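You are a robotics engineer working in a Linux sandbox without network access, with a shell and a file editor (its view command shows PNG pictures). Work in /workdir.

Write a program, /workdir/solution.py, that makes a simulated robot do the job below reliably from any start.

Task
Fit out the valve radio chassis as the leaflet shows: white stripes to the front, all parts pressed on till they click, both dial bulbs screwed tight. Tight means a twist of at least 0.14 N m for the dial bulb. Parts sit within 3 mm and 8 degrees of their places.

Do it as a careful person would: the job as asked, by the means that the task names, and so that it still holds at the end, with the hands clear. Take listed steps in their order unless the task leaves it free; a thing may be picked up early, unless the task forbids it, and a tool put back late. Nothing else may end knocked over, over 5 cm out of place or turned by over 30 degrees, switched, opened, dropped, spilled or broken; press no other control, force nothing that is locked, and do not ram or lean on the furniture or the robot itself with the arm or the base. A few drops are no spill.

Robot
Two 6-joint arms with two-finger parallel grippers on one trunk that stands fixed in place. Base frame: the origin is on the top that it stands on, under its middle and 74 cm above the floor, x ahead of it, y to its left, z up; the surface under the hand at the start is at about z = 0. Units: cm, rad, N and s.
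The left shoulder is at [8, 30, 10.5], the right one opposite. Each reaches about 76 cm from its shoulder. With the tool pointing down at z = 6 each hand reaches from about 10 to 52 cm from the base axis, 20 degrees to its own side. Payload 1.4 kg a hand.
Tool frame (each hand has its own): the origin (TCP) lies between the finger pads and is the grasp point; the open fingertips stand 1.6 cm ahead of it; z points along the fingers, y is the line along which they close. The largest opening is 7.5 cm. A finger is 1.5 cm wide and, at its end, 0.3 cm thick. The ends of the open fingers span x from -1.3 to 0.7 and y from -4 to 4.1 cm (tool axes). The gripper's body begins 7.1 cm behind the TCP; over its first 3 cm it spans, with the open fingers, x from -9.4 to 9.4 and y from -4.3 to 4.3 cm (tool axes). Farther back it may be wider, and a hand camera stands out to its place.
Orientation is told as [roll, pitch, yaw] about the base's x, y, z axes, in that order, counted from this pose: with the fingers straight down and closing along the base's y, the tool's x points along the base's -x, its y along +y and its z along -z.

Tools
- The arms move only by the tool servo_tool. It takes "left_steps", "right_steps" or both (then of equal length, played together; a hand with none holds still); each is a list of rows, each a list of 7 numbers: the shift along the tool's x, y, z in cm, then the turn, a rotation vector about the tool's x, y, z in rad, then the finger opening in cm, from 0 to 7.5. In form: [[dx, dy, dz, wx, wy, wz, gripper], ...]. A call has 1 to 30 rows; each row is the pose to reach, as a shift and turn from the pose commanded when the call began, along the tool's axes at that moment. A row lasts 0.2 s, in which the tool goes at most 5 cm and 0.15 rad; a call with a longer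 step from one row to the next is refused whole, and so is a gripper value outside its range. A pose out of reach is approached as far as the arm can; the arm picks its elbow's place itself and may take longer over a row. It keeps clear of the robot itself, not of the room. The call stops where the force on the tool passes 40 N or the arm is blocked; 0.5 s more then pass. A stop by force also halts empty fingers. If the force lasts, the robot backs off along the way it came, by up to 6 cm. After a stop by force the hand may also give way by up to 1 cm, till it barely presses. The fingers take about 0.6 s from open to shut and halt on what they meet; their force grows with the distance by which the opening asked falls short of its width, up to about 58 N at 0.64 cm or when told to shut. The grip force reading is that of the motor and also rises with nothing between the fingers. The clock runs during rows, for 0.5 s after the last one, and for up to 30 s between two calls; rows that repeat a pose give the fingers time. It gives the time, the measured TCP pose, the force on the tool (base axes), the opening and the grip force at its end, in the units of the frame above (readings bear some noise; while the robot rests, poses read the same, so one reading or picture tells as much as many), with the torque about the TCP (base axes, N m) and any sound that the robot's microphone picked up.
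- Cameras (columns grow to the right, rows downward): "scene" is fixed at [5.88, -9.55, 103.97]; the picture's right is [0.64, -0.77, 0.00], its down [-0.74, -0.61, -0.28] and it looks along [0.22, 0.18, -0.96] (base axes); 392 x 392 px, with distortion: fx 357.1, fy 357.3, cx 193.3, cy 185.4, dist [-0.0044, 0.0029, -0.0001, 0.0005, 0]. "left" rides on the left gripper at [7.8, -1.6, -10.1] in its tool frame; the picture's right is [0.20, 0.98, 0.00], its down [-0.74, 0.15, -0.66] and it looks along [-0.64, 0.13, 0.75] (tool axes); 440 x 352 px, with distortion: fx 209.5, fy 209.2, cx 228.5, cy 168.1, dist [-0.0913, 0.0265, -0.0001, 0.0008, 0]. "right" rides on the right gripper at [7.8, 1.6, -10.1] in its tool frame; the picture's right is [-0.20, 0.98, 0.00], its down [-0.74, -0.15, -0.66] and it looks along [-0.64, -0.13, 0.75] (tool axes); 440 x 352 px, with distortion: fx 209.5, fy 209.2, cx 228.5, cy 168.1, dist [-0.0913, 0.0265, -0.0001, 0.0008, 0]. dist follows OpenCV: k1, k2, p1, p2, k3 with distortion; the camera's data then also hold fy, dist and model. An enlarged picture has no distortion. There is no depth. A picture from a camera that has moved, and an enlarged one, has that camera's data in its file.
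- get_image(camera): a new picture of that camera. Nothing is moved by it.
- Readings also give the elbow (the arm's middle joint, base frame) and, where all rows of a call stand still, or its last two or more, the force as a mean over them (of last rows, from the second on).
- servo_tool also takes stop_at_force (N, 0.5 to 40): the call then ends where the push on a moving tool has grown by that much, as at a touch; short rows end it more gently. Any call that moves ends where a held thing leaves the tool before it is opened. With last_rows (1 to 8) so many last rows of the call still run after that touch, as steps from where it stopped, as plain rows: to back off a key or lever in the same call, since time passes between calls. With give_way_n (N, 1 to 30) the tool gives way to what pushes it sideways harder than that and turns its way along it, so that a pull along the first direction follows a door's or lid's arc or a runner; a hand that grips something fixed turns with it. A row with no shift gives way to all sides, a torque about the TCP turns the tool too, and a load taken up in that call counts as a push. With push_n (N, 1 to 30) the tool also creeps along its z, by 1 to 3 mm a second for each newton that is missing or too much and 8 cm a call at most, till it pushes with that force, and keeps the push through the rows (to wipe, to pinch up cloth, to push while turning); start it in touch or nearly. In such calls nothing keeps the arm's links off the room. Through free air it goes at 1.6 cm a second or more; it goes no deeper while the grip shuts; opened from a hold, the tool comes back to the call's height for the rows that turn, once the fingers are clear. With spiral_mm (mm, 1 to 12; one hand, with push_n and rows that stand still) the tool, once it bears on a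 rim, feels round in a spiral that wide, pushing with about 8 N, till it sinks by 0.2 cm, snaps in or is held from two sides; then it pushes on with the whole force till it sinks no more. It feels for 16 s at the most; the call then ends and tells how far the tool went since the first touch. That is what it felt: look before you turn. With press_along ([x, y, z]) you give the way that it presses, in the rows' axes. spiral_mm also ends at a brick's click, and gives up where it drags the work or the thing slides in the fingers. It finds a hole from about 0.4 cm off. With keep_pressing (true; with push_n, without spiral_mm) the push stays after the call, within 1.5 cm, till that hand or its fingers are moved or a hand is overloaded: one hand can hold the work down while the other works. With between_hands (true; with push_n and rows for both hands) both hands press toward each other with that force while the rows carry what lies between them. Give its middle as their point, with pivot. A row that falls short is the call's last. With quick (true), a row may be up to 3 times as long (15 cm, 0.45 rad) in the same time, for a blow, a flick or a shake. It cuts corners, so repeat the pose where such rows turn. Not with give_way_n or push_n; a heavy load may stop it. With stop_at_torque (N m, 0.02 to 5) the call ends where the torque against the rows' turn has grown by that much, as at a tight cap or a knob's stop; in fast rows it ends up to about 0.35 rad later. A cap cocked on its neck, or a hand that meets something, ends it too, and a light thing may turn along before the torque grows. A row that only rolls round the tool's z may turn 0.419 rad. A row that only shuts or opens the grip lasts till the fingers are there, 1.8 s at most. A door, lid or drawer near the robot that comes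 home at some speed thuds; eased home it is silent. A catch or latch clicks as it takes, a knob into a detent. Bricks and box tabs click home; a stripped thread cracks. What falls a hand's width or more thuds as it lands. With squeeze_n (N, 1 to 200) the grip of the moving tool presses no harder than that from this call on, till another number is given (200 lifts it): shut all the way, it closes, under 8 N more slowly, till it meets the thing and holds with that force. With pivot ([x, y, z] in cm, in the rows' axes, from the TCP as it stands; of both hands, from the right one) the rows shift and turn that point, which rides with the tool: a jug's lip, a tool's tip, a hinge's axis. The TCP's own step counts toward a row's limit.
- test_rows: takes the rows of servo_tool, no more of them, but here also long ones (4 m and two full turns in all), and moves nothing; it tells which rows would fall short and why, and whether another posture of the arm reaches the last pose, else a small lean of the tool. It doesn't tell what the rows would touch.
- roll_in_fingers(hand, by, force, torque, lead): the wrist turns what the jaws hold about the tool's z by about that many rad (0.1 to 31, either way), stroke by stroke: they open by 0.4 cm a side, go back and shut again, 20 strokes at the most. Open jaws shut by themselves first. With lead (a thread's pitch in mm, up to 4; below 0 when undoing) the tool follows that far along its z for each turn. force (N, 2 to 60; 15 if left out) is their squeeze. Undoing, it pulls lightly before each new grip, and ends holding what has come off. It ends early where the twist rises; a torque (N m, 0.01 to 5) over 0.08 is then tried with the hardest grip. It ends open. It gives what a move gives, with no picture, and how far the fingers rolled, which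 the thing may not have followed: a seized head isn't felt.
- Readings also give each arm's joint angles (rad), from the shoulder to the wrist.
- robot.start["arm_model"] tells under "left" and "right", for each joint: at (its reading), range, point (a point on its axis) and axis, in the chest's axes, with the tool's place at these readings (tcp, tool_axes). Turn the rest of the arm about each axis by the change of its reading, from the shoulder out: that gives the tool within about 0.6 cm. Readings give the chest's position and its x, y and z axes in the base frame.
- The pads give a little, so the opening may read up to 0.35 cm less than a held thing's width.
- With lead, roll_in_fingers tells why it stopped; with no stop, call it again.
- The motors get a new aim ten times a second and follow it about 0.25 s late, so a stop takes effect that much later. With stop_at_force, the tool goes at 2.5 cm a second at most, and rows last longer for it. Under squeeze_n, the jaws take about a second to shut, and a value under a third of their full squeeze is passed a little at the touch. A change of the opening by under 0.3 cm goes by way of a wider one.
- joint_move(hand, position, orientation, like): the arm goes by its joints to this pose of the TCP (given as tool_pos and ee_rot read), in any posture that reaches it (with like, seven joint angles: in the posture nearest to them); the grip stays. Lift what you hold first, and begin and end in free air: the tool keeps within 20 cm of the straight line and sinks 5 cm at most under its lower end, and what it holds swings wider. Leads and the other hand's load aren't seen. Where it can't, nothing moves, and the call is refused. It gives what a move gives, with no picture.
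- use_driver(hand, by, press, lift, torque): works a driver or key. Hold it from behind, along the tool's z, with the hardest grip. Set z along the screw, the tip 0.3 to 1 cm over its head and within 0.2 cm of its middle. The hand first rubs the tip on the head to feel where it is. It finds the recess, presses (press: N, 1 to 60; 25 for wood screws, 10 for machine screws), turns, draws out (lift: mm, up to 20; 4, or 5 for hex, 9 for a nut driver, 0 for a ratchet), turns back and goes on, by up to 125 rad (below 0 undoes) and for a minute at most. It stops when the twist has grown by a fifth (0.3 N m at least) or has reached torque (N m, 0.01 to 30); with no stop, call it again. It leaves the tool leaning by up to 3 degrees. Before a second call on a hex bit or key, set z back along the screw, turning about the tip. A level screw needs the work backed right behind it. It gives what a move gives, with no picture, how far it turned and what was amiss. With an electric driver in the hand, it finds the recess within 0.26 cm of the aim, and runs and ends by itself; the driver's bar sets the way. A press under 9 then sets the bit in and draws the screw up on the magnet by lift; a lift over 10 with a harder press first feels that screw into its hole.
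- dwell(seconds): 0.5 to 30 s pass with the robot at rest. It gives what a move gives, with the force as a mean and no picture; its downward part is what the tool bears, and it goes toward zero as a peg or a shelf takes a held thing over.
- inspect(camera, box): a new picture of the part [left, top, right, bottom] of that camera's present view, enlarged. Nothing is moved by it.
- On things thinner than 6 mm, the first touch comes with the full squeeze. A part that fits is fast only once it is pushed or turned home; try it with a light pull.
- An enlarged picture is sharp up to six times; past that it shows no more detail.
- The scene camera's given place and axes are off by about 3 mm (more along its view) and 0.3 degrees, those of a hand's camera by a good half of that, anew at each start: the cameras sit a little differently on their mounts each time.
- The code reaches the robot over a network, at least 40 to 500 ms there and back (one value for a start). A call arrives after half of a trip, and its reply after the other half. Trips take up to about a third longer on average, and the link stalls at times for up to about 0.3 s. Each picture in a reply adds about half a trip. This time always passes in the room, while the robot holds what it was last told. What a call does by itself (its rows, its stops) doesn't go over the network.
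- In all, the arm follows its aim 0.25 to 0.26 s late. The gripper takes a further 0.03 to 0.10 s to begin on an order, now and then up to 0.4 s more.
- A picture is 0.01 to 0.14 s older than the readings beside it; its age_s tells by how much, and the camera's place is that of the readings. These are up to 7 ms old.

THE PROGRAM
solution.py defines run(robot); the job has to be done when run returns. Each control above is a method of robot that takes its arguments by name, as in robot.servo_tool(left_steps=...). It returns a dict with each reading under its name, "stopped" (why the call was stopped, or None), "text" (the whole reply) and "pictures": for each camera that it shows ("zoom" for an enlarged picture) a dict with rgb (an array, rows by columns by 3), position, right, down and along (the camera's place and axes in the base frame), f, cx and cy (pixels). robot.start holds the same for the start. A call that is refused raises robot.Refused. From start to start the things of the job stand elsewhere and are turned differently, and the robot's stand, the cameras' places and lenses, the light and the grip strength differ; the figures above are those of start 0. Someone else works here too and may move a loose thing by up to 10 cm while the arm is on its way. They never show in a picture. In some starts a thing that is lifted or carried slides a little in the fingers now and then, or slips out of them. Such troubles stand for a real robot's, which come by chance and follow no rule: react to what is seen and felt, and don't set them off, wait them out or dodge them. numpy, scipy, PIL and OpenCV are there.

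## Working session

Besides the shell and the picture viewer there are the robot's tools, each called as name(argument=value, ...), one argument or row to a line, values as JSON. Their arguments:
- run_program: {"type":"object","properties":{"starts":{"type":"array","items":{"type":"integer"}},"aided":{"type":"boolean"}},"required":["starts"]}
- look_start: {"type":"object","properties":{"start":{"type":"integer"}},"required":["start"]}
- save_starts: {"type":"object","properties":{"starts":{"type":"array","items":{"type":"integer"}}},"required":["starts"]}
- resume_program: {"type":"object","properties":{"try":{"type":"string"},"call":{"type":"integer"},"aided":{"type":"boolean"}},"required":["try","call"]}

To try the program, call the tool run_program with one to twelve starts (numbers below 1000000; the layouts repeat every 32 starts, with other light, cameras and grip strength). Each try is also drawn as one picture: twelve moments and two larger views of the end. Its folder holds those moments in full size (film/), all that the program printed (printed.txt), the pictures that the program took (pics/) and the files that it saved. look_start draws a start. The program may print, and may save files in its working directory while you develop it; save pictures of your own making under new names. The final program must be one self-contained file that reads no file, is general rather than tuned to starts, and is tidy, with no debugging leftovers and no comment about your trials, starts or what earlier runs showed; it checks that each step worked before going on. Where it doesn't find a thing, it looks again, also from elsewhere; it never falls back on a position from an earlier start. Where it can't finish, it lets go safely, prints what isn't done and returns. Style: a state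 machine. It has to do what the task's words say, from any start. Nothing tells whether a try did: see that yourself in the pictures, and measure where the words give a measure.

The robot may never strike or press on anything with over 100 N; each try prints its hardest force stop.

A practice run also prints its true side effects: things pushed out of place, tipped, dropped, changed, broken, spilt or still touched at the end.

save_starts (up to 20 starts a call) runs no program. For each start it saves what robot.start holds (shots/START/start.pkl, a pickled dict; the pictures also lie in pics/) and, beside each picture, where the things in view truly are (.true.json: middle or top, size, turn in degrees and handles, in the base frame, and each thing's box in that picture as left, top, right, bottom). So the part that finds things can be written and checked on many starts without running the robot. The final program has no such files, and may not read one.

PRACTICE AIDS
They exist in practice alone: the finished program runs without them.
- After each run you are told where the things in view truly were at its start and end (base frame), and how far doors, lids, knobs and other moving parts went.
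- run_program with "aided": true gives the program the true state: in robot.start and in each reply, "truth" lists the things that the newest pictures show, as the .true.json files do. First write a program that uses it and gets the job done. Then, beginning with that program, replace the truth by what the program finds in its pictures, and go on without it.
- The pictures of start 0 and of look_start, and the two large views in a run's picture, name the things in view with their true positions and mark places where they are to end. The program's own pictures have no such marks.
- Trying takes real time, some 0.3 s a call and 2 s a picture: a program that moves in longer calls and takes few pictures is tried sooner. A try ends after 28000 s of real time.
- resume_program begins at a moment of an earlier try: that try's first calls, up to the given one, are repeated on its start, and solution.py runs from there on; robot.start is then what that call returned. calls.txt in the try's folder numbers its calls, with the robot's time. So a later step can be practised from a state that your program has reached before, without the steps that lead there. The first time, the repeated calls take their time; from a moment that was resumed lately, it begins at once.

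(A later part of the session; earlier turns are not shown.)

```bash
cd /workdir; cat src/f_bench.py; cat exp/dbg.py exp/x.py
```

```text
# ---------------------------------------------------------------- what is known of the bench
TRUNK = [post_at(0, 0, 5.2, 0, 8), post_at(0, 0, 3.5, 0, 90)]
ARM_PLATES = [block_at(base - (4.0, 10.0, 0), base + (4.0, 10.0, 0.4)) for base in ARM_BASE.values()]
ROBOT_SOLIDS = Solids([hull_planes(np.vstack([r * circle(8) + (x, y, z) for z in (0, top)]))
                       for x, y, r, top in ((0, 0, 5.2, 8), (0, 0, 2.5, 90), (6, 30, 4.5, 14), (6, -30, 4.5, 14))])


class Thing:
    def __init__(self, kind, T):
        self.kind, self.T, self.fitted, self.stripe_seen = kind, T, False, False

    def middle(self):
        return apply(self.T, self.kind.middle)

    def upright(self):
        return self.T[2, 2] > 0.8

    def ends(self):
        return apply(self.T, [(0, 0, -self.kind.tail), (0, 0, self.kind.top)])


class Bench:
    def __init__(self):
        self.chassis, self.furniture, self.parts, self.mistakes, self.surveyed = None, [], [], [], False

    def things(self, skip=None):
        return [thing for thing in self.furniture + self.parts if thing is not skip]

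    def bulk(self, skip=None):
        bulk = TRUNK + ARM_PLATES + [piece for thing in self.things(skip) for piece in placed(thing.kind.bulk, thing.T)]
        if not self.surveyed:
            bulk.append(block_at((-40, -120, -20), (90, 120, 13)))
        if self.chassis is None:
            return bulk + [block_at((50, -120, 0), (90, 120, 30))]
        if not self.furniture:
            bulk += [piece for kind in FURNITURE for piece in placed(kind.bulk, self.chassis @ kind.usual)]
        beyond = [block_at((42, -120, 0), (60, 120, 90)), block_at((-16, -110, 0), (20, -51, 6)), block_at((-25, 42, 0), (42, 90, 3.0))]
        return bulk + placed(CHASSIS_BULK + beyond, self.chassis)

    def solids(self, skip=None, chassis=True):
        solids = ROBOT_SOLIDS + CHASSIS.solids.at(self.chassis) if chassis and self.chassis is not None else ROBOT_SOLIDS
        return Solids(solids.bodies + [body for thing in self.things(skip) for body in thing.kind.shape.solids.at(thing.T).bodies])

    def level(self, points, rim=0.0):
        """The height of the ground at these points, with the tops taken so much wider than they are."""
        heights = np.zeros(len(points))
        for T, (length, width, z) in [(self.chassis, (10.4, 16.4, DECK))] + [(f.T, f.kind.top) for f in self.furniture if f.kind.top]:
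            heights[(np.abs(apply(inv(T), points)[:, :2]) < (length + rim, width + rim)).all(1)] = z
        return heights

    def within(self, points):
        """Whether points lie on the part of the mat where the kit is laid out."""
        x, y = apply(inv(self.chassis), points)[:, :2].T
        return (points[:, 0] > -9) & (x < 41) & (y > -53) & (y < 42)

    def cells(self, step):
        """Points all over the open bench."""
        cells = apply(self.chassis, grid(-40, 40, -51, 38, step, 1.0))
        cells[:, 2] += self.level(cells)
        taken = Room(TRUNK + [post_at(*base[:2], 6.0, 0, 14) for base in ARM_BASE.values()]
                     + [piece for f in FURNITURE[:2] for piece in placed([block_at((0, -21, 0), (30, 21, 9))], self.chassis @ f.usual)])
        return cells[self.within(cells) & (taken.clearance(np.c_[cells, np.zeros(len(cells))]) > 0)]

    def free_for(self, kind, poses):
        """Whether such a part could be at these poses: nothing else is there, nor was it looked for there in vain."""
        bulk = TRUNK + placed(CHASSIS_BULK, self.chassis) + [piece for other in self.things() for piece in placed(other.kind.bulk, other.T)]
        bulk += [post_at(x, y, 1.5, 0, 20) for other, (x, y, _) in self.mistakes if other is kind]
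        return Room(bulk).clearance(moved_balls(poses, np.array([(0, 0, kind.top / 2, 0.0)])))[:, 0] > 0.3

    def plank_under(self, kind, T):
        """The plank in whose holes a part sits at this pose, if it does."""
        sits = T[2, 2] > 0.8 and abs(T[2, 3] - BOARD_TOP) < 0.6
        return next((thing for thing in self.furniture if sits and thing.kind is kind.holes[0]), None)

    def missing(self, kind):
        return KIT.count(kind) - sum(part.kind is kind for part in self.parts)


# ---------------------------------------------------------------- finding things in pictures
def seek_chassis(view):
    """The best match for the chassis anywhere before the robot."""
    places = grid(12, 44, -44, 60, 8)
    places = places[view.shows(places + DECK * EZ)]
    if not len(places):
        return Fit(np.eye(4))
    scale = view.focal[0] / np.linalg.norm(places - view.camera[:3, 3], axis=1).mean()
    guesses = [pose(rot_z(yaw), place) for place in places for yaw in (-0.15, -0.05, 0.05, 0.15)]
    fit = search_shape(CHASSIS, guesses, view, spread((9, 9, 0.3), (0.01, 0.01, 0.2)), np.clip(5 * scale, 15, 35), level=DECK, tries=6)
    fit.T = pose(rot_z(np.arctan2(fit.T[1, 0], fit.T[0, 0])), fit.T[:3, 3] * (1, 1, 0))
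    return fit


def seek_furniture(kind, views, bench):
    """Where a piece of furniture stands: first by its colours, then by its edges."""
    T, rng, blockers = bench.chassis @ kind.usual, np.random.default_rng(0), bench.solids()
    seen = [view.spot_matches(kind.shape.spots, T[None], blockers)[1].sum() for view in views]
    views = [views[k] for k in np.argsort(seen)[::-1][:8]]
    for size in (4.0, 2.0, 1.0, 0.5):
        steps = np.vstack([np.zeros(3), size * rng.normal(size=(250, 3))])
        poses = T @ pose(rot_z(0.02 * steps[:, 2]), steps * (1, 1, 0))
        matches, weights = np.concatenate([view.spot_matches(kind.shape.spots, poses, Solids()) for view in views], -1)
        T = poses[np.argmax((matches * weights).sum(1) / (weights.sum(1) + 10))]
    return fit_shape(kind.shape, T, views, spread((0.7, 0.7, 0.01), (0.001, 0.001, 0.02)), (8, 5, 3, 2), blockers, count=200).T


def white_balance(views, bench):
    """The gains at which one camera shows the mat in its usual colour."""
    cells, blockers = bench.cells(2), bench.solids()
    cells = cells[bench.level(cells) == 0] * (1, 1, 0)
    colours = np.vstack([sample(view.rgb, view.project(cells)[0][None])[0][view.shows(cells, 4, blockers)] for view in views])
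    ratios = colours / (colours.mean(1, keepdims=True) + 1) - np.array(MAT) / np.mean(MAT)
    colours = colours[np.abs(ratios).max(1) < 0.1]
    return (MAT / np.median(colours, 0)).astype(np.float32) if len(colours) > 30 else np.ones(3, np.float32)


def hunches(kind, view, bench, blockers, rests):
    """Poses at which a picture has the colours of such a part: for each of a few places, the likeliest ways to lie."""
    pixels = 2.0 * np.argwhere(view.paint(kind.colour)[::2, ::2] > 0.45)[:, ::-1]
    poses, ways = [np.zeros((0, 4, 4))], [np.zeros(0)]
    for way, (level, upright) in enumerate(rests if len(pixels) else []):
        rest = kind.rests(upright)
        height = level + apply(rest[0], kind.middle)[2]
        points = np.unique(np.rint(view.on_level(pixels, height) / 0.5), axis=0) * 0.5 * (1, 1, 0) + height * EZ
        points = points[bench.within(points)]
        points = points[(bench.level(points, 0.5) == min(level, DECK)) | (bench.level(points, -0.5) == min(level, DECK))]
        points = points[::len(points) // 1500 + 1]
        points = points[view.shows(points, 4, blockers)]
        points = points[::len(points) * len(rest) // 5000 + 1] * (1, 1, 0) + level * EZ
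        poses.append(shifted(rest, points[:, None]).reshape(-1, 4, 4))
        ways.append(np.tile(100 * way + np.arange(len(rest)) // 4, len(points)))
    poses, ways, chosen = np.concatenate(poses), np.concatenate(ways), []
    if len(poses):
        scores = colour_share(kind, poses, [view])
        centres = apply(poses, kind.middle)[:, 0]
        for _ in range(KIT.count(kind) + 2):
            near = np.flatnonzero((np.linalg.norm(centres - centres[np.argmax(scores)], axis=1) < 3.0) & (scores > 0.2))
            order = near[np.argsort(-scores[near])]
            chosen += list(poses[order[np.sort(np.unique(ways[order], return_index=True)[1])[:6]]])
            scores[near] = 0
    return chosen


def colour_share(kind, poses, views, blockers=None):
    """For each pose: how far the pictures have the part's colours there, and others round about."""
    total, seen = 0.0, 1.0
    size = np.hypot(kind.radius, max(kind.middle[2], kind.top - kind.middle[2])) + 0.5
    for view in views:
        matches, weights = view.spot_matches(kind.shape.spots, poses, blockers)
        centres, depth = view.project(apply(poses, kind.middle)[:, 0])
        ring = centres[:, None] + (size * view.focal[0] / np.maximum(depth, 1))[:, None, None] * circle(12)[:, :2]
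        halo = sample(view.paint(kind.colour), ring).mean(1, keepdims=True)
        total, seen = total + ((matches - 0.7 * halo) * weights).sum(1), seen + weights.sum(1)
    return total / seen


def resting(T, shift, tilt=0.02):
    """The covariance of a part that rests on something, known to so many centimetres."""
    turn = 0.3 * shift if abs(T[2, 2]) < 0.9 else 0.6 * shift
    return spread((shift, shift, 0.1 + 3 * tilt), (tilt, tilt, turn))


def appraise(kind, fit, view, blockers):
    """Makes a fit's score count the part's colours too; tells what share of it is in sight."""
    matches, weights = view.spot_matches(kind.shape.spots, fit.T[None], blockers)
    facing = view.facing(kind.shape.spots, fit.T[None])
    fit.score *= min(1.3 * (matches * weights).sum() / (weights.sum() + 0.3), 1.0)
    return weights.sum() / (facing[facing > 0.2].sum() + 1e-6)


def confirm(kind, T, views, blockers):
    """Fits a part to the pictures that show it best, and scores how far they bear it out."""
    middle = apply(T, kind.middle)
    views = [view for view in views if view.shows(middle[None], 12, blockers)[0]]
    views = sorted(views, key=lambda view: np.linalg.norm(view.camera[:3, 3] - middle) ** 2 / (view.camera[2, 3] - middle[2]))
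    steps, weights, scores = [np.zeros(6)], [0.3], [1e-3]
    for view in views[:3]:
        fit = fit_shape(kind.shape, T, [view], resting(T, 0.5, 0.02 if T[2, 2] > 0.9 else 0.06), (5, 3, 2), blockers, count=150)
        weights.append(appraise(kind, fit, view, blockers) ** 2)
        steps.append(difference(fit.T, T))
        scores.append(fit.score)
        if sum(weights) > 0.9 and max(scores) < 0.05:
            break
    return Fit(nudged(T, np.average(steps, 0, np.multiply(weights, np.square(scores)))), score=np.average(scores, 0, weights))


def candidates(kind, views, bench, anywhere):
    """Fits of a kind of part to the pictures, where such parts are usually laid out or anywhere."""
    blockers, (plank, rests) = bench.solids(), USUAL[kind]
    if anywhere:
        rests = [(level, upright) for level in (0.0, BOARD_TOP, DECK) for upright in (True, False)[kind.holes[0] is BOARD:]]
        rests.append((SOCKET_TOP, False))
    guesses = [T for thing in bench.furniture if thing.kind in (plank, kind.holes[0]) for T in thing.T @ pose(p=SLOTS)]
    guesses = np.array(guesses + [T for view in views for T in hunches(kind, view, bench, blockers, rests)]).reshape(-1, 4, 4)
    if not len(guesses):
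        return []
    shares, middles = colour_share(kind, guesses, views, blockers), apply(guesses, kind.middle)[:, 0]
    shares[~bench.free_for(kind, guesses)] = -1
    found, wanted = [], bench.missing(kind)
    while shares.max() > 0.05 and len(found) < wanted + 4 and sum(fit.score > 0.3 for fit in found) < wanted:
        near = np.flatnonzero(np.linalg.norm(middles - middles[np.argmax(shares)], axis=1) < 3.0)
        tried = []
        for T in guesses[near[np.argsort(-shares[near])]]:
            if len(tried) < 4 and all(abs(T[2, 3] - U[2, 3]) > 0.3 or T[:3, 2] @ U[:3, 2] < 0.8 for U in tried):
                tried.append(T)
        found.append(max((confirm(kind, T, views, blockers) for T in tried), key=lambda fit: fit.score))
        shares[near] = -1
    return found


def seek_parts(views, bench, anywhere=False, least=0.13):
    """Adds to the bench the missing parts that the pictures show; kinds that look alike compete for a place."""
    for group in ALIKE:
        found = [(kind, fit) for kind in filter(bench.missing, group) for fit in candidates(kind, views, bench, anywhere)]
        for kind, fit in sorted(found, key=lambda pair: -pair[1].score):
            if fit.score > least and bench.missing(kind) and bench.free_for(kind, fit.T[None])[0]:
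                bench.parts.append(Thing(kind, fit.T))


def levelled(kind, T):
    """The same pose of a lying part, turned about its axis as its symmetry allows till its x points down."""
    if T[2, 2] > 0.8:
        return T
    turn = np.arctan2(-T[2, 1], -T[2, 0])
    return T @ pose(rot_z(np.pi * np.rint(turn / np.pi) if kind.turns == 2 else turn))


def locate(part, view, bench, doubt):
    """Finds a part in a close picture: as it is thought to rest or, failing that, in any other way about there."""
    kind, T, blockers, room = part.kind, part.T, bench.solids(part), Room(bench.bulk(part))
    reach = min(1.6 * view.focal[0] / np.linalg.norm(part.middle() - view.camera[:3, 3]), 90)

    def best(groups, tilt):
        fits = [search_shape(kind.shape, guesses, view, doubt + resting(guesses[0], 0.8, tilt), reach, blockers, count=300) for guesses in groups]
        for fit in fits:
            appraise(kind, fit, view, blockers)
            fit.score *= fit.T[2, 2] > 0.8 or room.clearance(moved_balls(fit.T, kind.balls)).min() > -0.55
        return max(fits, key=Fit.merit)

    turned = shifted(pose(rot_z((np.arange(24) - 6) * np.pi / 12)) @ shifted(T, -part.middle()), part.middle())
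    same = [[T]] if part.upright() else np.split(turned, 2)
    fit = best(same, 0.02)
    if fit.score < 0.3:
        ground = max(part.ends()[:, 2].min() - (0 if part.upright() else kind.lying[2, 3]), 0)
        others = shifted(kind.rests(not part.upright()), part.middle() * (1, 1, 0) + ground * EZ)
        other = best(same + np.array_split(others, min(len(others), 2)), 0.2)
        fit = other if other.merit() > 1.2 * fit.merit() else fit
    return fit


def stripe_turn(part, view, blockers):
    """By how much the stripe of a standing part is turned from where it is thought to be; None if it doesn't show."""
    turns = np.arange(120) * np.pi / 60
    poses, spots = part.T @ pose(rot_z(turns)), part.kind.stripe
    points = apply(poses, spots[:, :3])
    seen = view.shows(points.reshape(-1, 3), 4, blockers).reshape(len(turns), -1) & (view.facing(spots, poses) > 0.2)
    white = (sample(view.rgb, view.project(points)[0]) * view.gain).min(-1)
    steps = white - np.maximum(np.roll(white, 7, 0), np.roll(white, -7, 0))
    votes = np.where(seen.sum(1) >= 2, np.where(seen, steps, np.inf).min(1), 0)
    votes = sum(np.roll(votes, k) for k in (-1, 0, 1)) / 3
    return turns[np.argmax(votes)] if votes.max() > 30 else None


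# ---- development logging
import pickle,time,sys
np.set_printoptions(precision=2,suppress=True,linewidth=190)
OUT=open('out.txt','w',buffering=1); LOGF=open('log.pk','wb'); NOW=dict(clock=0,n=0,state='',view=None,truth=None,call=0)
def say(*a): print(*a,file=OUT)
def dump(**d): pickle.dump(d,LOGF); LOGF.flush()
def deg(d): return np.asarray(d)*[1,1,1,57.3,57.3,57.3]
def snapshot(f):
    b=f.bench
    return dict(chassis=b.chassis,furniture=[(FURNITURE.index(t.kind),t.T) for t in b.furniture],parts=[(t.kind.name,t.T,t.fitted) for t in b.parts],
                arms=[dict(errors=a.errors,doubt=a.doubt,joints=a.joints,gain=a.gain,width=a.width) for a in f.arms])
def flush_view():
    if NOW['view']:
        v,d=NOW['view']; NOW['view']=None
        dump(name=d.pop('state'),png=cv2.imencode('.png',v.rgb)[1],camera=v.camera,focal=v.focal,centre=v.centre,dist=v.dist,blockers=v.blockers.bodies,gain=v.gain,**d)
class Spy:
    def __init__(s,robot): s.robot=robot; s.start=robot.start; s.Refused=robot.Refused
    def __getattr__(s,name):
        def call(**kw):
            flush_view(); r=getattr(s.robot,name)(**kw); NOW['call']+=1; NOW['clock']=r.get('clock',NOW['clock'])
            if name in('get_image','inspect'): NOW['truth']=r.get('truth')
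            extra=[l for l in r['text'].split('\n') if l and not l.startswith(('clock','left_','right_','chest','pictur','left joints','right joints','truth'))] if name not in('get_image','inspect','test_rows') else 0
            if 'left_joint angles' in r: dump(name='call',call=NOW['call'],what=name,state=NOW['state'],kw=kw,r={k:v for k,v in r.items() if k not in('pictures','truth','text')})
            extra=extra and [l for l in extra if 'joints allow' not in l]
            if extra: say('      !',NOW['clock'],extra)
            return r
        return call
_look=Arm.look
def look(s,*a,**k):
    v=_look(s,*a,**k); NOW['n']+=1; NOW['view']=(v,dict(state=NOW['state'],n=NOW['n'],side=s.side,joints=s.joints,truth=NOW['truth'],fits=[])); return v
Arm.look=look
_learn=Arm.learn
def learn(s,fit,T,*a):
    say('      learn %.2f n%d s%.1f'%(fit.score,fit.count,fit.surprise),deg(difference(fit.T,T))); return _learn(s,fit,T,*a)
Arm.learn=learn
_route=route
def route(arm,room,goal,*a):
    r=_route(arm,room,goal,*a)
    if r is None: say('      no route',arm.side,arm.joints,goal); dump(name='noroute',side=arm.side,joints=arm.joints,goal=goal,args=a,errors=arm.errors,room=room.__dict__)
    return r
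_sc=Fitter.sight_chassis
def sc(s,*a,**k):
    r=_sc(s,*a,**k)
    if not r: say('      chassis not seen, view',NOW['n'])
    return r
Fitter.sight_chassis=sc
def tilt(T): return np.degrees([np.arctan2(T[1,0],T[0,0]),np.arccos(np.clip(T[2,2],-1,1))])
def wrap(cls,name,after):
    f=getattr(cls,name)
    def g(s,*a,**k):
        r=f(s,*a,**k); after(s,r,*a,**k); return r
    setattr(cls,name,g)
def off(s):
    d=deg(difference(s.arm.hand()@s.hold,s.target())); return 'off %s F %s w %.2f'%(d,s.arm.force,s.arm.width)
wrap(Fitter,'lower',lambda s,r,*a,**k: say('    lower',np.array(a),off(s)) if len(a)>1 else 0)
wrap(Fitter,'align',lambda s,r,*a: say('    align',np.array(a),off(s)))
wrap(Fitter,'stir',lambda s,r,*a: say('    stir',np.array(a),off(s)))
wrap(Fitter,'sight_load',lambda s,r,v: (say('    load',deg(difference(s.hold,s.first_hold))),NOW['view'] and NOW['view'][1]['fits'].append((s.part.kind.name,s.arm.hand()@s.hold))))
wrap(Fitter,'sight_thing',lambda s,r,t,*a: (say('    thing',t.kind.name,r,t.T[:3,3],tilt(t.T)),NOW['view'] and NOW['view'][1]['fits'].append((t.kind.name,t.T))))
wrap(Fitter,'sight_chassis',lambda s,r,*a: NOW['view'] and NOW['view'][1]['fits'].append(('chassis',s.bench.chassis)))
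wrap(Fitter,'follow_chassis',lambda s,r: say('    follow chassis',r,s.bench.chassis[:3,3]))
wrap(Fitter,'sits',lambda s,r,v,w: (say('    sits',r),NOW['view'] and NOW['view'][1]['fits'].append((s.part.kind.name,s.part.T))))
wrap(Fitter,'plan_for',lambda s,r,part,seat: say('    plan',part.kind.name,'cost %.2f'%r.cost,'stops' if r.stops else 'direct',len(r.starts.cost),len(r.seats.cost)))
wrap(Fitter,'approach',lambda s,r: say('    pick',s.arm.side,s.grip_number,'of',len(s.course.grips.exact),'z',(s.part.T@s.course.grips.tools[s.grip_number])[:3,2]))
wrap(Fitter,'carry',lambda s,r: say('    goal',s.seated,s.plank and s.plank.kind.name,s.target()[:3,3],tilt(s.target()),'q',s.arm.joints))
wrap(Fitter,'come_down',lambda s,r,q,o: say('    down',deg(difference(s.arm.hand(),s.arm.hand(q))),s.arm.force))
wrap(Fitter,'press',lambda s,r: say('    pressed',s.arm.snapped,off(s)))
wrap(Fitter,'check',lambda s,r: s.task.done or say('    FAILED',s.task.kind.name))
wrap(Fitter,'survey',lambda s,r: [say('    found',t.kind.name,t.T[:3,3],tilt(t.T)) for t in s.bench.things()])
wrap(Arm,'grip',lambda s,r,*a: say('    grip',a,s.width))
wrap(Arm,'glide',lambda s,r,path,speed,push=0,*a,**k: say('    twist %.2f'%s.twist,'z %.2f'%s.hand()[2,3]) if NOW['state']=='screw' and push else 0)
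_fit_shape=fit_shape
def fit_shape(shape,*a,**k):
    r=_fit_shape(shape,*a,**k); who=sys._getframe(1).f_code.co_name
    if who in('sight_load','sits'): say('      %s %.2f n%d s%.1f'%(who,r.score,r.count,r.surprise),deg(difference(r.T,a[0])))
    return r
_search_shape=search_shape
def search_shape(shape,*a,**k):
    r=_search_shape(shape,*a,**k); who=sys._getframe(1).f_code.co_name
    if who!='sight_chassis' or r.score<.33 or r.surprise>2.3: say('      search %s %.2f n%d s%.1f'%(who,r.score,r.count,r.surprise),'view',NOW['n'])
    return r
_stripe_turn=stripe_turn
def stripe_turn(*a):
    r=_stripe_turn(*a); say('    stripe',r,'view',NOW['n']); return r
def spy_state(name):
    f=getattr(Fitter,name)
    def g(s):
        NOW['state']=name; task=getattr(s,'task',None)
        say('%s %s t%.0f call %d view %d cpu %.0f'%(name.upper(),task.kind.name if task else '',NOW['clock'],NOW['call'],NOW['n'],time.process_time()))
        if name in('choose','finish','search'): flush_view(); dump(name='snap',state=name,call=NOW['call'],**snapshot(s))
        try: return f(s)
        except Exception as e: say('   ##',repr(e)); raise
    setattr(Fitter,name,g)
for st in State:
    if hasattr(Fitter,st.name.lower()): spy_state(st.name.lower())
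def run(robot):
    f=Fitter(Spy(robot)); import os; n=int(os.getcwd().split('start')[-1])
    if n in ONLY: f.tasks=[t for t in f.tasks if any(w in t.kind.name for w in ONLY[n].split())]
    try: f.run()
    finally: flush_view()
MOST_MISHAPS=10; ONLY={}
wrap(Arm,'allowed',lambda s,r,q: say('    allowed',r,'%.1f'%guard_gap(s.side,q),q) if guard_gap(s.side,q)<=1 else 0)
wrap(Fitter,'release',lambda s,r: say('    DONE',s.task.kind.name) if s.task.done else 0)
wrap(Fitter,'screw',lambda s,r: say('    DONE',s.task.kind.name) if s.task.done else 0)
wrap(Fitter,'grip',lambda s,r: say('    lifted F',s.arm.force))
wrap(Fitter,'search',lambda s,r: say('    missing',[k.name for k in set(KIT) if s.bench.missing(k)]))

ONLY={**dict.fromkeys((1,3,5,6,9,10),'block capacitor knob'),**dict.fromkeys((0,2,4,7,8,12),'coil valve can')}
```

```bash
cd /workdir; cat src/c_models.py
```

```text
# ---------------------------------------------------------------- the kit
PLATE, BAKELITE, CHARCOAL, WHITE, BLACK = (135, 138, 130), (70, 45, 36), (48, 46, 42), (230, 225, 215), (14, 12, 10)
FORMER, METAL, BRASS, VALVE_BASE = (150, 95, 50), (185, 185, 178), (190, 150, 50), (40, 37, 35)
ORANGE, PAPER, RUST = (232, 122, 55), (232, 220, 198), (125, 68, 35)
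PINS = ((0.98, 0), (0, 0.8), (0, -0.8), (-0.65, 0))
BOARD_TOP, DECK, SOCKET_TOP, HOLDER_TOP = 2.0, 4.22, 5.92, 5.82
BACK_ROW, MIDDLE_ROW, FRONT_ROW = 7.2, 0.4, -7.3


def block_at(low, high):
    """A box as the arm's planning knows it: pose, half sizes and whether it is round."""
    low, high = np.array(low, float), np.array(high, float)
    return pose(p=(low + high) / 2), (high - low) / 2, False


def post_at(x, y, radius, bottom, top):
    return pose(p=(x, y, (bottom + top) / 2)), np.array([radius, radius, (top - bottom) / 2]), True


def placed(bulk, T):
    return [(T @ P, half, is_round) for P, half, is_round in bulk]


def chassis_model():
    s, bulk = Shape(), [block_at((-10.5, -16.5, 0), (10.5, 16.5, DECK)), block_at((4.9, -16.0, 0), (10.0, -10.0, 8.85))]
    s.box((-10.37, -16.4, 0), (10.37, 16.4, DECK), None, 0.25, foot=False)
    s.box((5.04, -15.83, DECK), (9.76, -10.15, 8.77), CHARCOAL, 0.5, foot=False)
    labels = [(4.35, 13.5, (200, 200, 195)), (4.35, 7.2, (62, 85, 135)), (4.35, 1.0, (62, 85, 135)), (4.35, -5.6, (70, 70, 66)),
              (-2.45, 14.0, (70, 130, 80)), (-2.45, 8.4, (180, 70, 62)), (-2.45, 2.8, (200, 160, 55)),
              (-2.45, -2.8, (180, 70, 62)), (-2.45, -8.4, (115, 75, 135)), (-2.45, -14.0, (175, 135, 70)),
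              (-9.25, 14.0, (205, 115, 70)), (-9.25, -14.0, (220, 205, 160))]
    for x, y, colour in labels:
        s.label(x, y, DECK, 0.9, 1.4, colour, PLATE, 1.5)
    sockets = [(BACK_ROW, 13.5, False), (BACK_ROW, -5.6, False)] + [(MIDDLE_ROW, 14 - 5.6 * k, k % 2 == 0) for k in range(6)]
    for x, y, ringed in sockets:
        r, z = 1.74 if ringed else 1.89, SOCKET_TOP
        if ringed:
            s.lathe(x, y, [(1.95, DECK, None, None), (1.95, 5.07, None, None)], 0.5)
        s.lathe(x, y, [(r, 5.07 if ringed else DECK, BAKELITE, False), (r, z, BAKELITE, False)])
        for dx, dy in PINS:
            s.disc(x + dx, y + dy, z, 0.29, BLACK, BAKELITE, 0.5)
        s.patch([(x - r, y - 0.17, z), (x - 1.09, y - 0.17, z), (x - 1.09, y + 0.17, z), (x - r, y + 0.17, z)],
                WHITE, BAKELITE, sides=(0, 1, 2))
        bulk.append(post_at(x, y, 1.9, DECK, z))
    for y in (7.2, 1.0):
        s.lathe(BACK_ROW, y, [(1.67, DECK, CHARCOAL, False), (1.67, SOCKET_TOP, CHARCOAL, False)])
        s.disc(BACK_ROW, y, SOCKET_TOP, 0.48, BLACK, CHARCOAL, 0.5)
        bulk.append(post_at(BACK_ROW, y, 1.7, DECK, SOCKET_TOP))
    for side in (1, -1):
        low, high = (FRONT_ROW - 1.0, 14 * side - 1.8, DECK), (FRONT_ROW + 1.0, 14 * side + 1.8, SOCKET_TOP)
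        s.box(low, high, CHARCOAL)
        for dy in (0.95, -0.95):
            s.disc(FRONT_ROW, 14 * side + dy, SOCKET_TOP, 0.32, BLACK, CHARCOAL, 0.5)
        s.lathe(FRONT_ROW, 9.6 * side, [(0.83, DECK, None, None), (0.83, HOLDER_TOP, None, True)])
        s.disc(FRONT_ROW, 9.6 * side, HOLDER_TOP, 0.5, None, None)
        bulk += [block_at(low, high), post_at(FRONT_ROW, 9.6 * side, 0.8, DECK, HOLDER_TOP)]
    for y in (4.9, 0, -4.9):
        s.lathe(FRONT_ROW, y, [(0.28, 4.7, BRASS, None), (0.28, 5.6, BRASS, False)], sides=16)
        bulk += [post_at(FRONT_ROW, y, 0.3, DECK, 5.7), post_at(FRONT_ROW, y, 0.7, DECK, 4.6)]
    return s.done(), bulk


CHASSIS, CHASSIS_BULK = chassis_model()


class Furniture:
    """Something that stands by the chassis, about at `usual`. `top` is the half size and height of a flat top."""

    def __init__(self, name, shape, bulk, usual, top=None):
        self.name, self.shape, self.bulk, self.usual, self.top = name, shape.done(), bulk, pose(p=usual), top


def add_ground(s, length, width, z, colour):
    """Spots just inside the edge of an oblong top, and on the mat just outside it."""
    edge = circle(32) / np.abs(circle(32)).max(1, keepdims=True)
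    s.tint(edge * (length - 0.6, width - 0.6, 0) + z * EZ, EZ, colour)
    s.tint(edge * (length + 1.0, width + 1.0, 0), EZ, MAT)


def plank(name, usual, holes):
    s = Shape()
    s.box((-15.88, -6.62, 0), (15.88, 6.62, BOARD_TOP - 0.04), WOOD)
    for radius, places in holes.items():
        for x, y in places:
            s.disc(x, y, BOARD_TOP, radius, CHARCOAL, WOOD)
    add_ground(s, 15.9, 6.7, BOARD_TOP, WOOD)
    return Furniture(name, s, [block_at((-16, -6.7, 0), (16, 6.7, BOARD_TOP))], usual, (16, 6.7, BOARD_TOP))


def tray(usual):
    s, a, b, z = Shape(), 8.0, 6.5, 2.5
    s.patch([(a, 0.8 - b, z), (a, b - 0.8, z), (a - 0.8, b, z), (0.8 - a, b, z), (-a, b - 0.8, z), (-a, 0.8 - b, z),
             (0.8 - a, -b, z), (a - 0.8, -b, z)], ORANGE, MAT)
    s.bodies.append(box_planes((-a, -b, 0), (a, b, z)))
    add_ground(s, a, b, z, ORANGE)
    walls = [block_at((-a, y - 0.3, 0), (a, y + 0.3, z)) for y in (0.3 - b, b - 0.3)]
    return Furniture("tray", s, walls + [block_at((x - 0.3, -b, 0), (x + 0.3, b, z)) for x in (0.3 - a, a - 0.3)], usual)


def speaker_basket(usual):
    s = Shape()
    s.lathe(0, 0, [(4.6, 0, RUST, False), (4.6, 0.25, RUST, False), (2.13, 2.6, RUST, None), (2.13, 4.13, RUST, True)])
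    s.lid(1.5, 4.13, RUST)
    s.tint(4.2 * circle(12) + 0.5 * EZ, EZ, RUST)
    s.tint(5.3 * circle(12), EZ, MAT)
    return Furniture("speaker basket", s, [post_at(0, 0, r, 0, z) for r, z in ((4.6, 1.0), (3.7, 2.0), (2.6, 4.2))], usual)


def leaflet(usual):
    s, lean = Shape(), pose(rot_y(0.525))
    s.patch(apply(lean, [(0, 21.1, 0.5), (0, -21.1, 0.5), (0, -21.1, 30.6), (0, 21.1, 30.6)]), PAPER, None)
    s.bodies += [box_planes((0.05, -21.1, 0), (0.5, 21.1, 30.6)) @ inv(lean), box_planes((1.0, -21.1, 0), (15, 21.1, 0.5))]
    rim = [(0, y, 1.0) for y in range(-20, 21, 4)] + [(0, y, z) for y in (-20.6, 20.6) for z in range(2, 20, 3)]
    s.tint(apply(lean, rim), -lean[:3, 0], PAPER)
    s.tint([(-0.6, y, 0) for y in range(-20, 21, 4)] + [(x, y, 0) for y in (-22, 22) for x in range(0, 12, 2)], EZ, MAT)
    return Furniture("leaflet", s, placed([block_at((-0.05, -21.2, 0), (13, 21.2, 30.8))], lean), usual)


COIL_HOLES, BLOCK_HOLES, BULB_HOLES = [(12.8, 3.5), (12.8, -3.5), (6.4, 3.5)], [(0, 3.5), (0, -3.5)], [(-6.4, 3.5), (-6.4, -3.5)]
VALVE_HOLES, CAPACITOR_HOLES = [(6.4, 3.5)] + BLOCK_HOLES + BULB_HOLES, [(12.8, -3.5), (6.4, -3.5)]
BOARD = plank("board", (5.0, -25.6, 0), {1.15: COIL_HOLES, 0.55: BULB_HOLES, 0.27: [(x, y + d) for x, y in BLOCK_HOLES for d in (0.95, -0.95)]})
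RACK = plank("rack", (4.0, 26.0, 0), {1.15: VALVE_HOLES, 0.5: CAPACITOR_HOLES})
FURNITURE = [leaflet((23.5, 0, 0)), leaflet((23.9, -61.0, 0)), BOARD, RACK, tray((-1.5, -42.5, 0)), speaker_basket((14.6, -42.6, 0))]
SLOTS = np.array([(6.4 * k, y, BOARD_TOP) for k in range(-2, 3) for y in (3.5, -3.5)])


# ---------------------------------------------------------------- the parts
# A part's origin is the middle of its body's underside; z runs up its axis and -x through its stripe.
AZIMUTHS = 24
LYING = rot_y(np.pi / 2)


class Kind:
    """A kind of part: how it looks, how it may lie, and where it may be held.

    Going to its seat, it is among other things from `rise` above it, has to be well aligned from `entry` above it,
    and is pressed on with `push` at the most.
    """

    def __init__(self, name, shape, colour, middle, profile, tail, heights, backs, turns=AZIMUTHS, stripe=None):
        self.name, self.shape, self.colour, self.middle = name, shape.done(), colour, np.array([0, 0, middle])
        self.radius, self.top, self.tail = max(r for r, _ in profile), profile[-1][1], tail
        self.heights, self.backs, self.turns = heights, backs, turns
        self.entry, self.rise, self.lift, self.push = tail, tail, max(tail + 0.4, 1.3), 24
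        self.stripe = None if stripe is None else np.array(stripe, float)
        self.bulk = [post_at(0, 0, r, low, high) for (r, high), low in zip(profile, [-tail] + [z for _, z in profile])]
        levels = np.linspace(self.radius - tail, self.top - self.radius, 4)
        self.balls = np.array([(0, 0, z, self.radius) for z in levels])
        self.widths = np.full(AZIMUTHS, 2 * self.radius)
        self.lying = pose(LYING, self.radius * EZ)
        self.stands, self.holes = True, (None, [])
        self.pinches = [((0, 0, z), EY, 2 * self.radius) for z in np.linspace(0.2, 0.8, 5) * self.top]

    def rests(self, upright):
        """How it stands or lies on a level, turned every way that looks different, its middle over the origin."""
        turns = pose(rot_z(np.arange(AZIMUTHS) * 2 * np.pi / AZIMUTHS))
        poses = pose(p=[self.tail * EZ]) if upright else turns @ self.lying
        return shifted(poses, -apply(poses, self.middle)[:, 0] * (1, 1, 0))


def add_pins(s, places, radius, length, weight=1.0):
    for x, y in places:
        s.lathe(x, y, [(radius - 0.08, -length, None, False), (radius, 0.15 - length, None, None), (radius, 0, None, None)], weight, 16)


def valve(name, colour, glass, height):
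    s = Shape()
    s.lathe(0, 0, [(1.525, 0, VALVE_BASE, False), (1.525, 2.15, VALVE_BASE, True)])
    s.lathe(0, 0, [(r, z, colour, False if k else None) for k, (r, z) in enumerate(glass)])
    s.patch([(-1.55, 0.18, 0.07), (-1.55, -0.18, 0.07), (-1.55, -0.18, 2.05), (-1.55, 0.18, 2.05)], WHITE, VALVE_BASE, 2.0)
    add_pins(s, PINS, 0.16, 1.5)
    radii, levels = np.array(glass).T
    s.band(1.525, [1.0], VALVE_BASE)
    for z in (4.0, 6.0, 7.5):
        s.band(np.interp(z, levels, radii), [z], colour or (115, 112, 98))
    s.lid(0.7, levels[-1] - 0.2, colour or (115, 112, 98))
    profile = [(1.1, 0), (1.6, 3.0), (radii.max(), levels[-1] - 1.0), (1.35, levels[-1])]
    stripe = [(-1.55, 0, z, -1, 0, 0) for z in (0.45, 1.05, 1.65)]
    kind = Kind(name, s, colour or VALVE_BASE, 6.0 if colour else 1.0, profile, 1.5, [height], [0, 0.5], 1, stripe)
    kind.stands, kind.holes = False, (RACK, VALVE_HOLES)
    return kind


def coil(name, colour):
    s = Shape()
    s.lathe(0, 0, [(1.48, 0, FORMER, True), (1.48, 1.45, colour, None), (1.55, 1.5, colour, True), (1.55, 3.95, colour, True),
                   (1.48, 4.0, FORMER, None), (1.48, 4.5, FORMER, False), (1.38, 4.58, FORMER, False)])
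    s.disc(0, 0, 4.6, 1.33, colour, FORMER)
    s.patch([(-1.42, -0.165, 4.62), (-0.47, -0.165, 4.62), (-0.47, 0.165, 4.62), (-1.42, 0.165, 4.62)], WHITE, colour, 2.0, (0, 1, 2))
    s.patch([(-1.5, 0.165, 0.07), (-1.5, -0.165, 0.07), (-1.5, -0.165, 1.4), (-1.5, 0.165, 1.4)], WHITE, FORMER, 1.0, (1, 3))
    add_pins(s, PINS, 0.16, 1.5)
    s.band(1.55, [2.0, 3.4], colour)
    s.band(1.48, [0.6], FORMER)
    s.lid(0.8, 4.6, colour)
    return Kind(name, s, colour, 3.0, [(1.1, 0), (1.55, 4.6)], 1.5, [3.2], [0, 0.5], 1, [(x, 0, 4.62, 0, 0, 1) for x in (-0.8, -1.0, -1.2)])


def capacitor(name, colour):
    s = Shape()
    s.lathe(0, 0, [(1.39, 0, None, True), (1.39, 0.47, None, None), (1.5, 0.52, METAL, True), (1.5, 1.4, colour, True),
                   (1.5, 6.0, METAL, True), (1.5, 6.65, None, False), (1.35, 6.8, None, True)])
    add_pins(s, [(0, 0)], 0.4, 1.5)
    s.band(1.5, [1.9, 3.7, 5.5], colour)
    s.band(1.5, [0.9], METAL)
    s.band(0.4, [-0.8], METAL)
    kind = Kind(name, s, colour, 3.7, [(0.4, 0), (1.5, 6.8)], 1.5, [4.2, 5.4], [0, 0.5])
    kind.stands, kind.holes = False, (RACK, CAPACITOR_HOLES)
    return kind


def can(name):
    s = Shape()
    s.lathe(0, 0, [(2.2, 0, None, False), (2.2, 7.0, None, True), (2.02, 7.2, None, True)])
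    s.lid(0.7, 7.2, WHITE)
    s.lid(1.8, 7.2, WHITE)
    s.band(2.2, [5.5], (150, 145, 130))
    kind = Kind(name, s, WHITE, 7.2, [(2.2, 7.2)], 0, [6.3], [0, 0.5])
    kind.entry, kind.rise, kind.push = 0.9, 6.3, 12
    return kind


def knob(name, colour, radius):
    s = Shape()
    s.lathe(0, 0, [(radius, 0, colour, False), (radius, 1.68, colour, False), (radius - 0.19, 1.9, colour, True)])
    s.band(radius, [0.9], colour)
    s.lid(0.7 * radius, 1.9, colour)
    kind = Kind(name, s, colour, 1.2, [(radius, 1.9)], 0, [1.0], [0.9, 1.15])
    kind.entry, kind.rise, kind.push = 1.05, 1.05, 12
    kind.balls = np.c_[(radius - 0.8) * circle(6) + 0.95 * EZ, np.full(6, 0.95)]
    return kind


def bulb(name, colour):
    s = Shape()
    s.lathe(0, 0, [(0.46, -0.9, None, False), (0.46, 0, None, None)], sides=16)
    s.lathe(0, 0, [(0.45, 0, None, False), (0.75, 0.45, None, False), (0.75, 1.6, None, False), (0.55, 2.08, None, False),
                   (0.2, 2.3, None, False)])
    s.band(0.75, [1.2], colour)
    s.lid(0.4, 2.15, colour)
    s.band(0.46, [-0.5], BRASS)
    kind = Kind(name, s, colour, 1.2, [(0.46, 0), (0.75, 2.3)], 0.9, [1.3], [0.8, 1.0, 1.2])
    kind.stands, kind.holes, kind.entry = False, (BOARD, BULB_HOLES), 0.72
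    return kind


def block(name, colour):
    s = Shape()
    s.box((-0.67, -1.56, 0), (0.67, 1.56, 1.9), colour)
    add_pins(s, [(0, 0.95), (0, -0.95)], 0.18, 1.5, 0.5)
    s.tint([(0, y, z) for y in (0.95, -0.95) for z in (-0.6, -1.1)], EX, METAL)
    s.tint([(0, y, z) for y in (0.95, -0.95) for z in (-0.6, -1.1)], -EX, METAL)
    for side in (1, -1):
        s.tint([(0.7 * side, y, z) for y in (-1.1, 0, 1.1) for z in (0.45, 1.45)], side * EX, colour)
        s.tint([(0, 1.6 * side, z) for z in (0.5, 1.4)], side * EY, colour)
        s.tint([(0, y, 0.95 + 0.95 * side) for y in (-0.4, 0.4)], side * EZ, colour)
    kind = Kind(name, s, colour, 0.95, [(1.8, 1.9)], 1.5, [0.8, 1.0], [0.95, 1.15, 1.35, 1.55], 2)
    kind.bulk = [block_at((-0.8, -1.6, 0), (0.8, 1.6, 1.9)), block_at((-0.2, -1.16, -1.5), (0.2, 1.16, 0))]
    kind.balls = np.array([(0, y, z, r) for y in (-0.96, 0.96) for z, r in ((0.95, 1.05), (-1.2, 0.3))])
    kind.widths, kind.lying, kind.stands = np.array([3.2, 1.6, 3.2, 1.6]), pose(LYING, 0.72 * EZ), False
    kind.pinches = [((0, 0, z), EY, 3.2) for z in (0.25, 0.7, 1.2, 1.65)] + [((0, y, 0.23), EZ, 3.35) for y in (0.95, -0.95)]
    kind.holes = BOARD, BLOCK_HOLES
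    return kind


STRAIGHT_GLASS = ((1.44, 2.15), (1.70, 3.2), (1.70, 7.55), (1.14, 8.62), (0.37, 9.0))
RED_VALVE = valve("red valve", (165, 45, 38), STRAIGHT_GLASS, 6.8)
GOLD_VALVE = valve("gold valve", (175, 130, 55), STRAIGHT_GLASS, 6.8)
BLACK_VALVE = valve("black valve", (52, 49, 46), ((1.41, 2.15), (1.45, 3.2), (2.1, 6.65), (2.06, 7.7), (1.43, 8.97), (0.43, 9.4)), 7.4)
CLEAR_VALVE = valve("clear valve", None, ((1.4, 2.15), (1.5, 3.25), (2.05, 6.0), (1.95, 6.8), (1.36, 8.26), (1.34, 9.15), (0.5, 9.9)), 6.6)
GREEN_COIL, YELLOW_COIL = coil("green coil", (65, 140, 65)), coil("yellow coil", (225, 180, 45))
PURPLE_COIL, CAPACITOR = coil("purple coil", (125, 68, 145)), capacitor("capacitor", (65, 95, 160))
BROWN_KNOB, BLACK_KNOB = knob("brown knob", (72, 46, 36), 1.28), knob("black knob", (50, 48, 45), 1.88)
ORANGE_BLOCK, CREAM_BLOCK = block("orange block", ORANGE), block("cream block", (240, 230, 190))
CAN, BULB = can("screening can"), bulb("dial bulb", (218, 202, 160))

# The leaflet's steps: each part's kind and where its origin goes on the chassis. Low parts come before tall neighbours.
STEPS = [[(BULB, (FRONT_ROW, 9.6, 6.0)), (BULB, (FRONT_ROW, -9.6, 6.0)),
          (BROWN_KNOB, (FRONT_ROW, 4.9, 4.8)), (BROWN_KNOB, (FRONT_ROW, -4.9, 4.8)), (BLACK_KNOB, (FRONT_ROW, 0, 4.8)),
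          (ORANGE_BLOCK, (FRONT_ROW, 14.0, SOCKET_TOP)), (CREAM_BLOCK, (FRONT_ROW, -14.0, SOCKET_TOP))],
         [(CAPACITOR, (BACK_ROW, 1.0, SOCKET_TOP)), (CAPACITOR, (BACK_ROW, 7.2, SOCKET_TOP)),
          (PURPLE_COIL, (MIDDLE_ROW, -8.4, SOCKET_TOP)), (YELLOW_COIL, (MIDDLE_ROW, 2.8, SOCKET_TOP)),
          (GREEN_COIL, (MIDDLE_ROW, 14.0, SOCKET_TOP)),
          (BLACK_VALVE, (BACK_ROW, -5.6, SOCKET_TOP)), (CLEAR_VALVE, (BACK_ROW, 13.5, SOCKET_TOP))],
         [(CAN, (MIDDLE_ROW, -8.4, DECK)), (CAN, (MIDDLE_ROW, 2.8, DECK)), (CAN, (MIDDLE_ROW, 14.0, DECK)),
          (GOLD_VALVE, (MIDDLE_ROW, -14.0, SOCKET_TOP)), (RED_VALVE, (MIDDLE_ROW, -2.8, SOCKET_TOP)),
          (RED_VALVE, (MIDDLE_ROW, 8.4, SOCKET_TOP))]]
KIT = [kind for step in STEPS for kind, _ in step]
# How a kit is laid out: whose slots may hold a kind, and on which levels it may stand (True) or lie (False).
LIES = [(0.0, False), (BOARD_TOP, False)]
USUAL = {**dict.fromkeys((RED_VALVE, GOLD_VALVE, BLACK_VALVE, CAN, CLEAR_VALVE), (RACK, [])), BULB: (BOARD, []), CAPACITOR: (None, LIES),
         **dict.fromkeys((PURPLE_COIL, YELLOW_COIL, GREEN_COIL), (BOARD, LIES + [(0.0, True), (BOARD_TOP, True)])),
         **dict.fromkeys((BLACK_KNOB, BROWN_KNOB), (None, [(BOARD_TOP, True)])), ORANGE_BLOCK: (None, LIES), CREAM_BLOCK: (None, LIES)}
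ALIKE = [(RED_VALVE, GOLD_VALVE), (BLACK_VALVE, CAN, CLEAR_VALVE), (BULB,), (CAPACITOR, PURPLE_COIL, YELLOW_COIL, GREEN_COIL),
         (BLACK_KNOB, BROWN_KNOB), (ORANGE_BLOCK, CREAM_BLOCK)]
```

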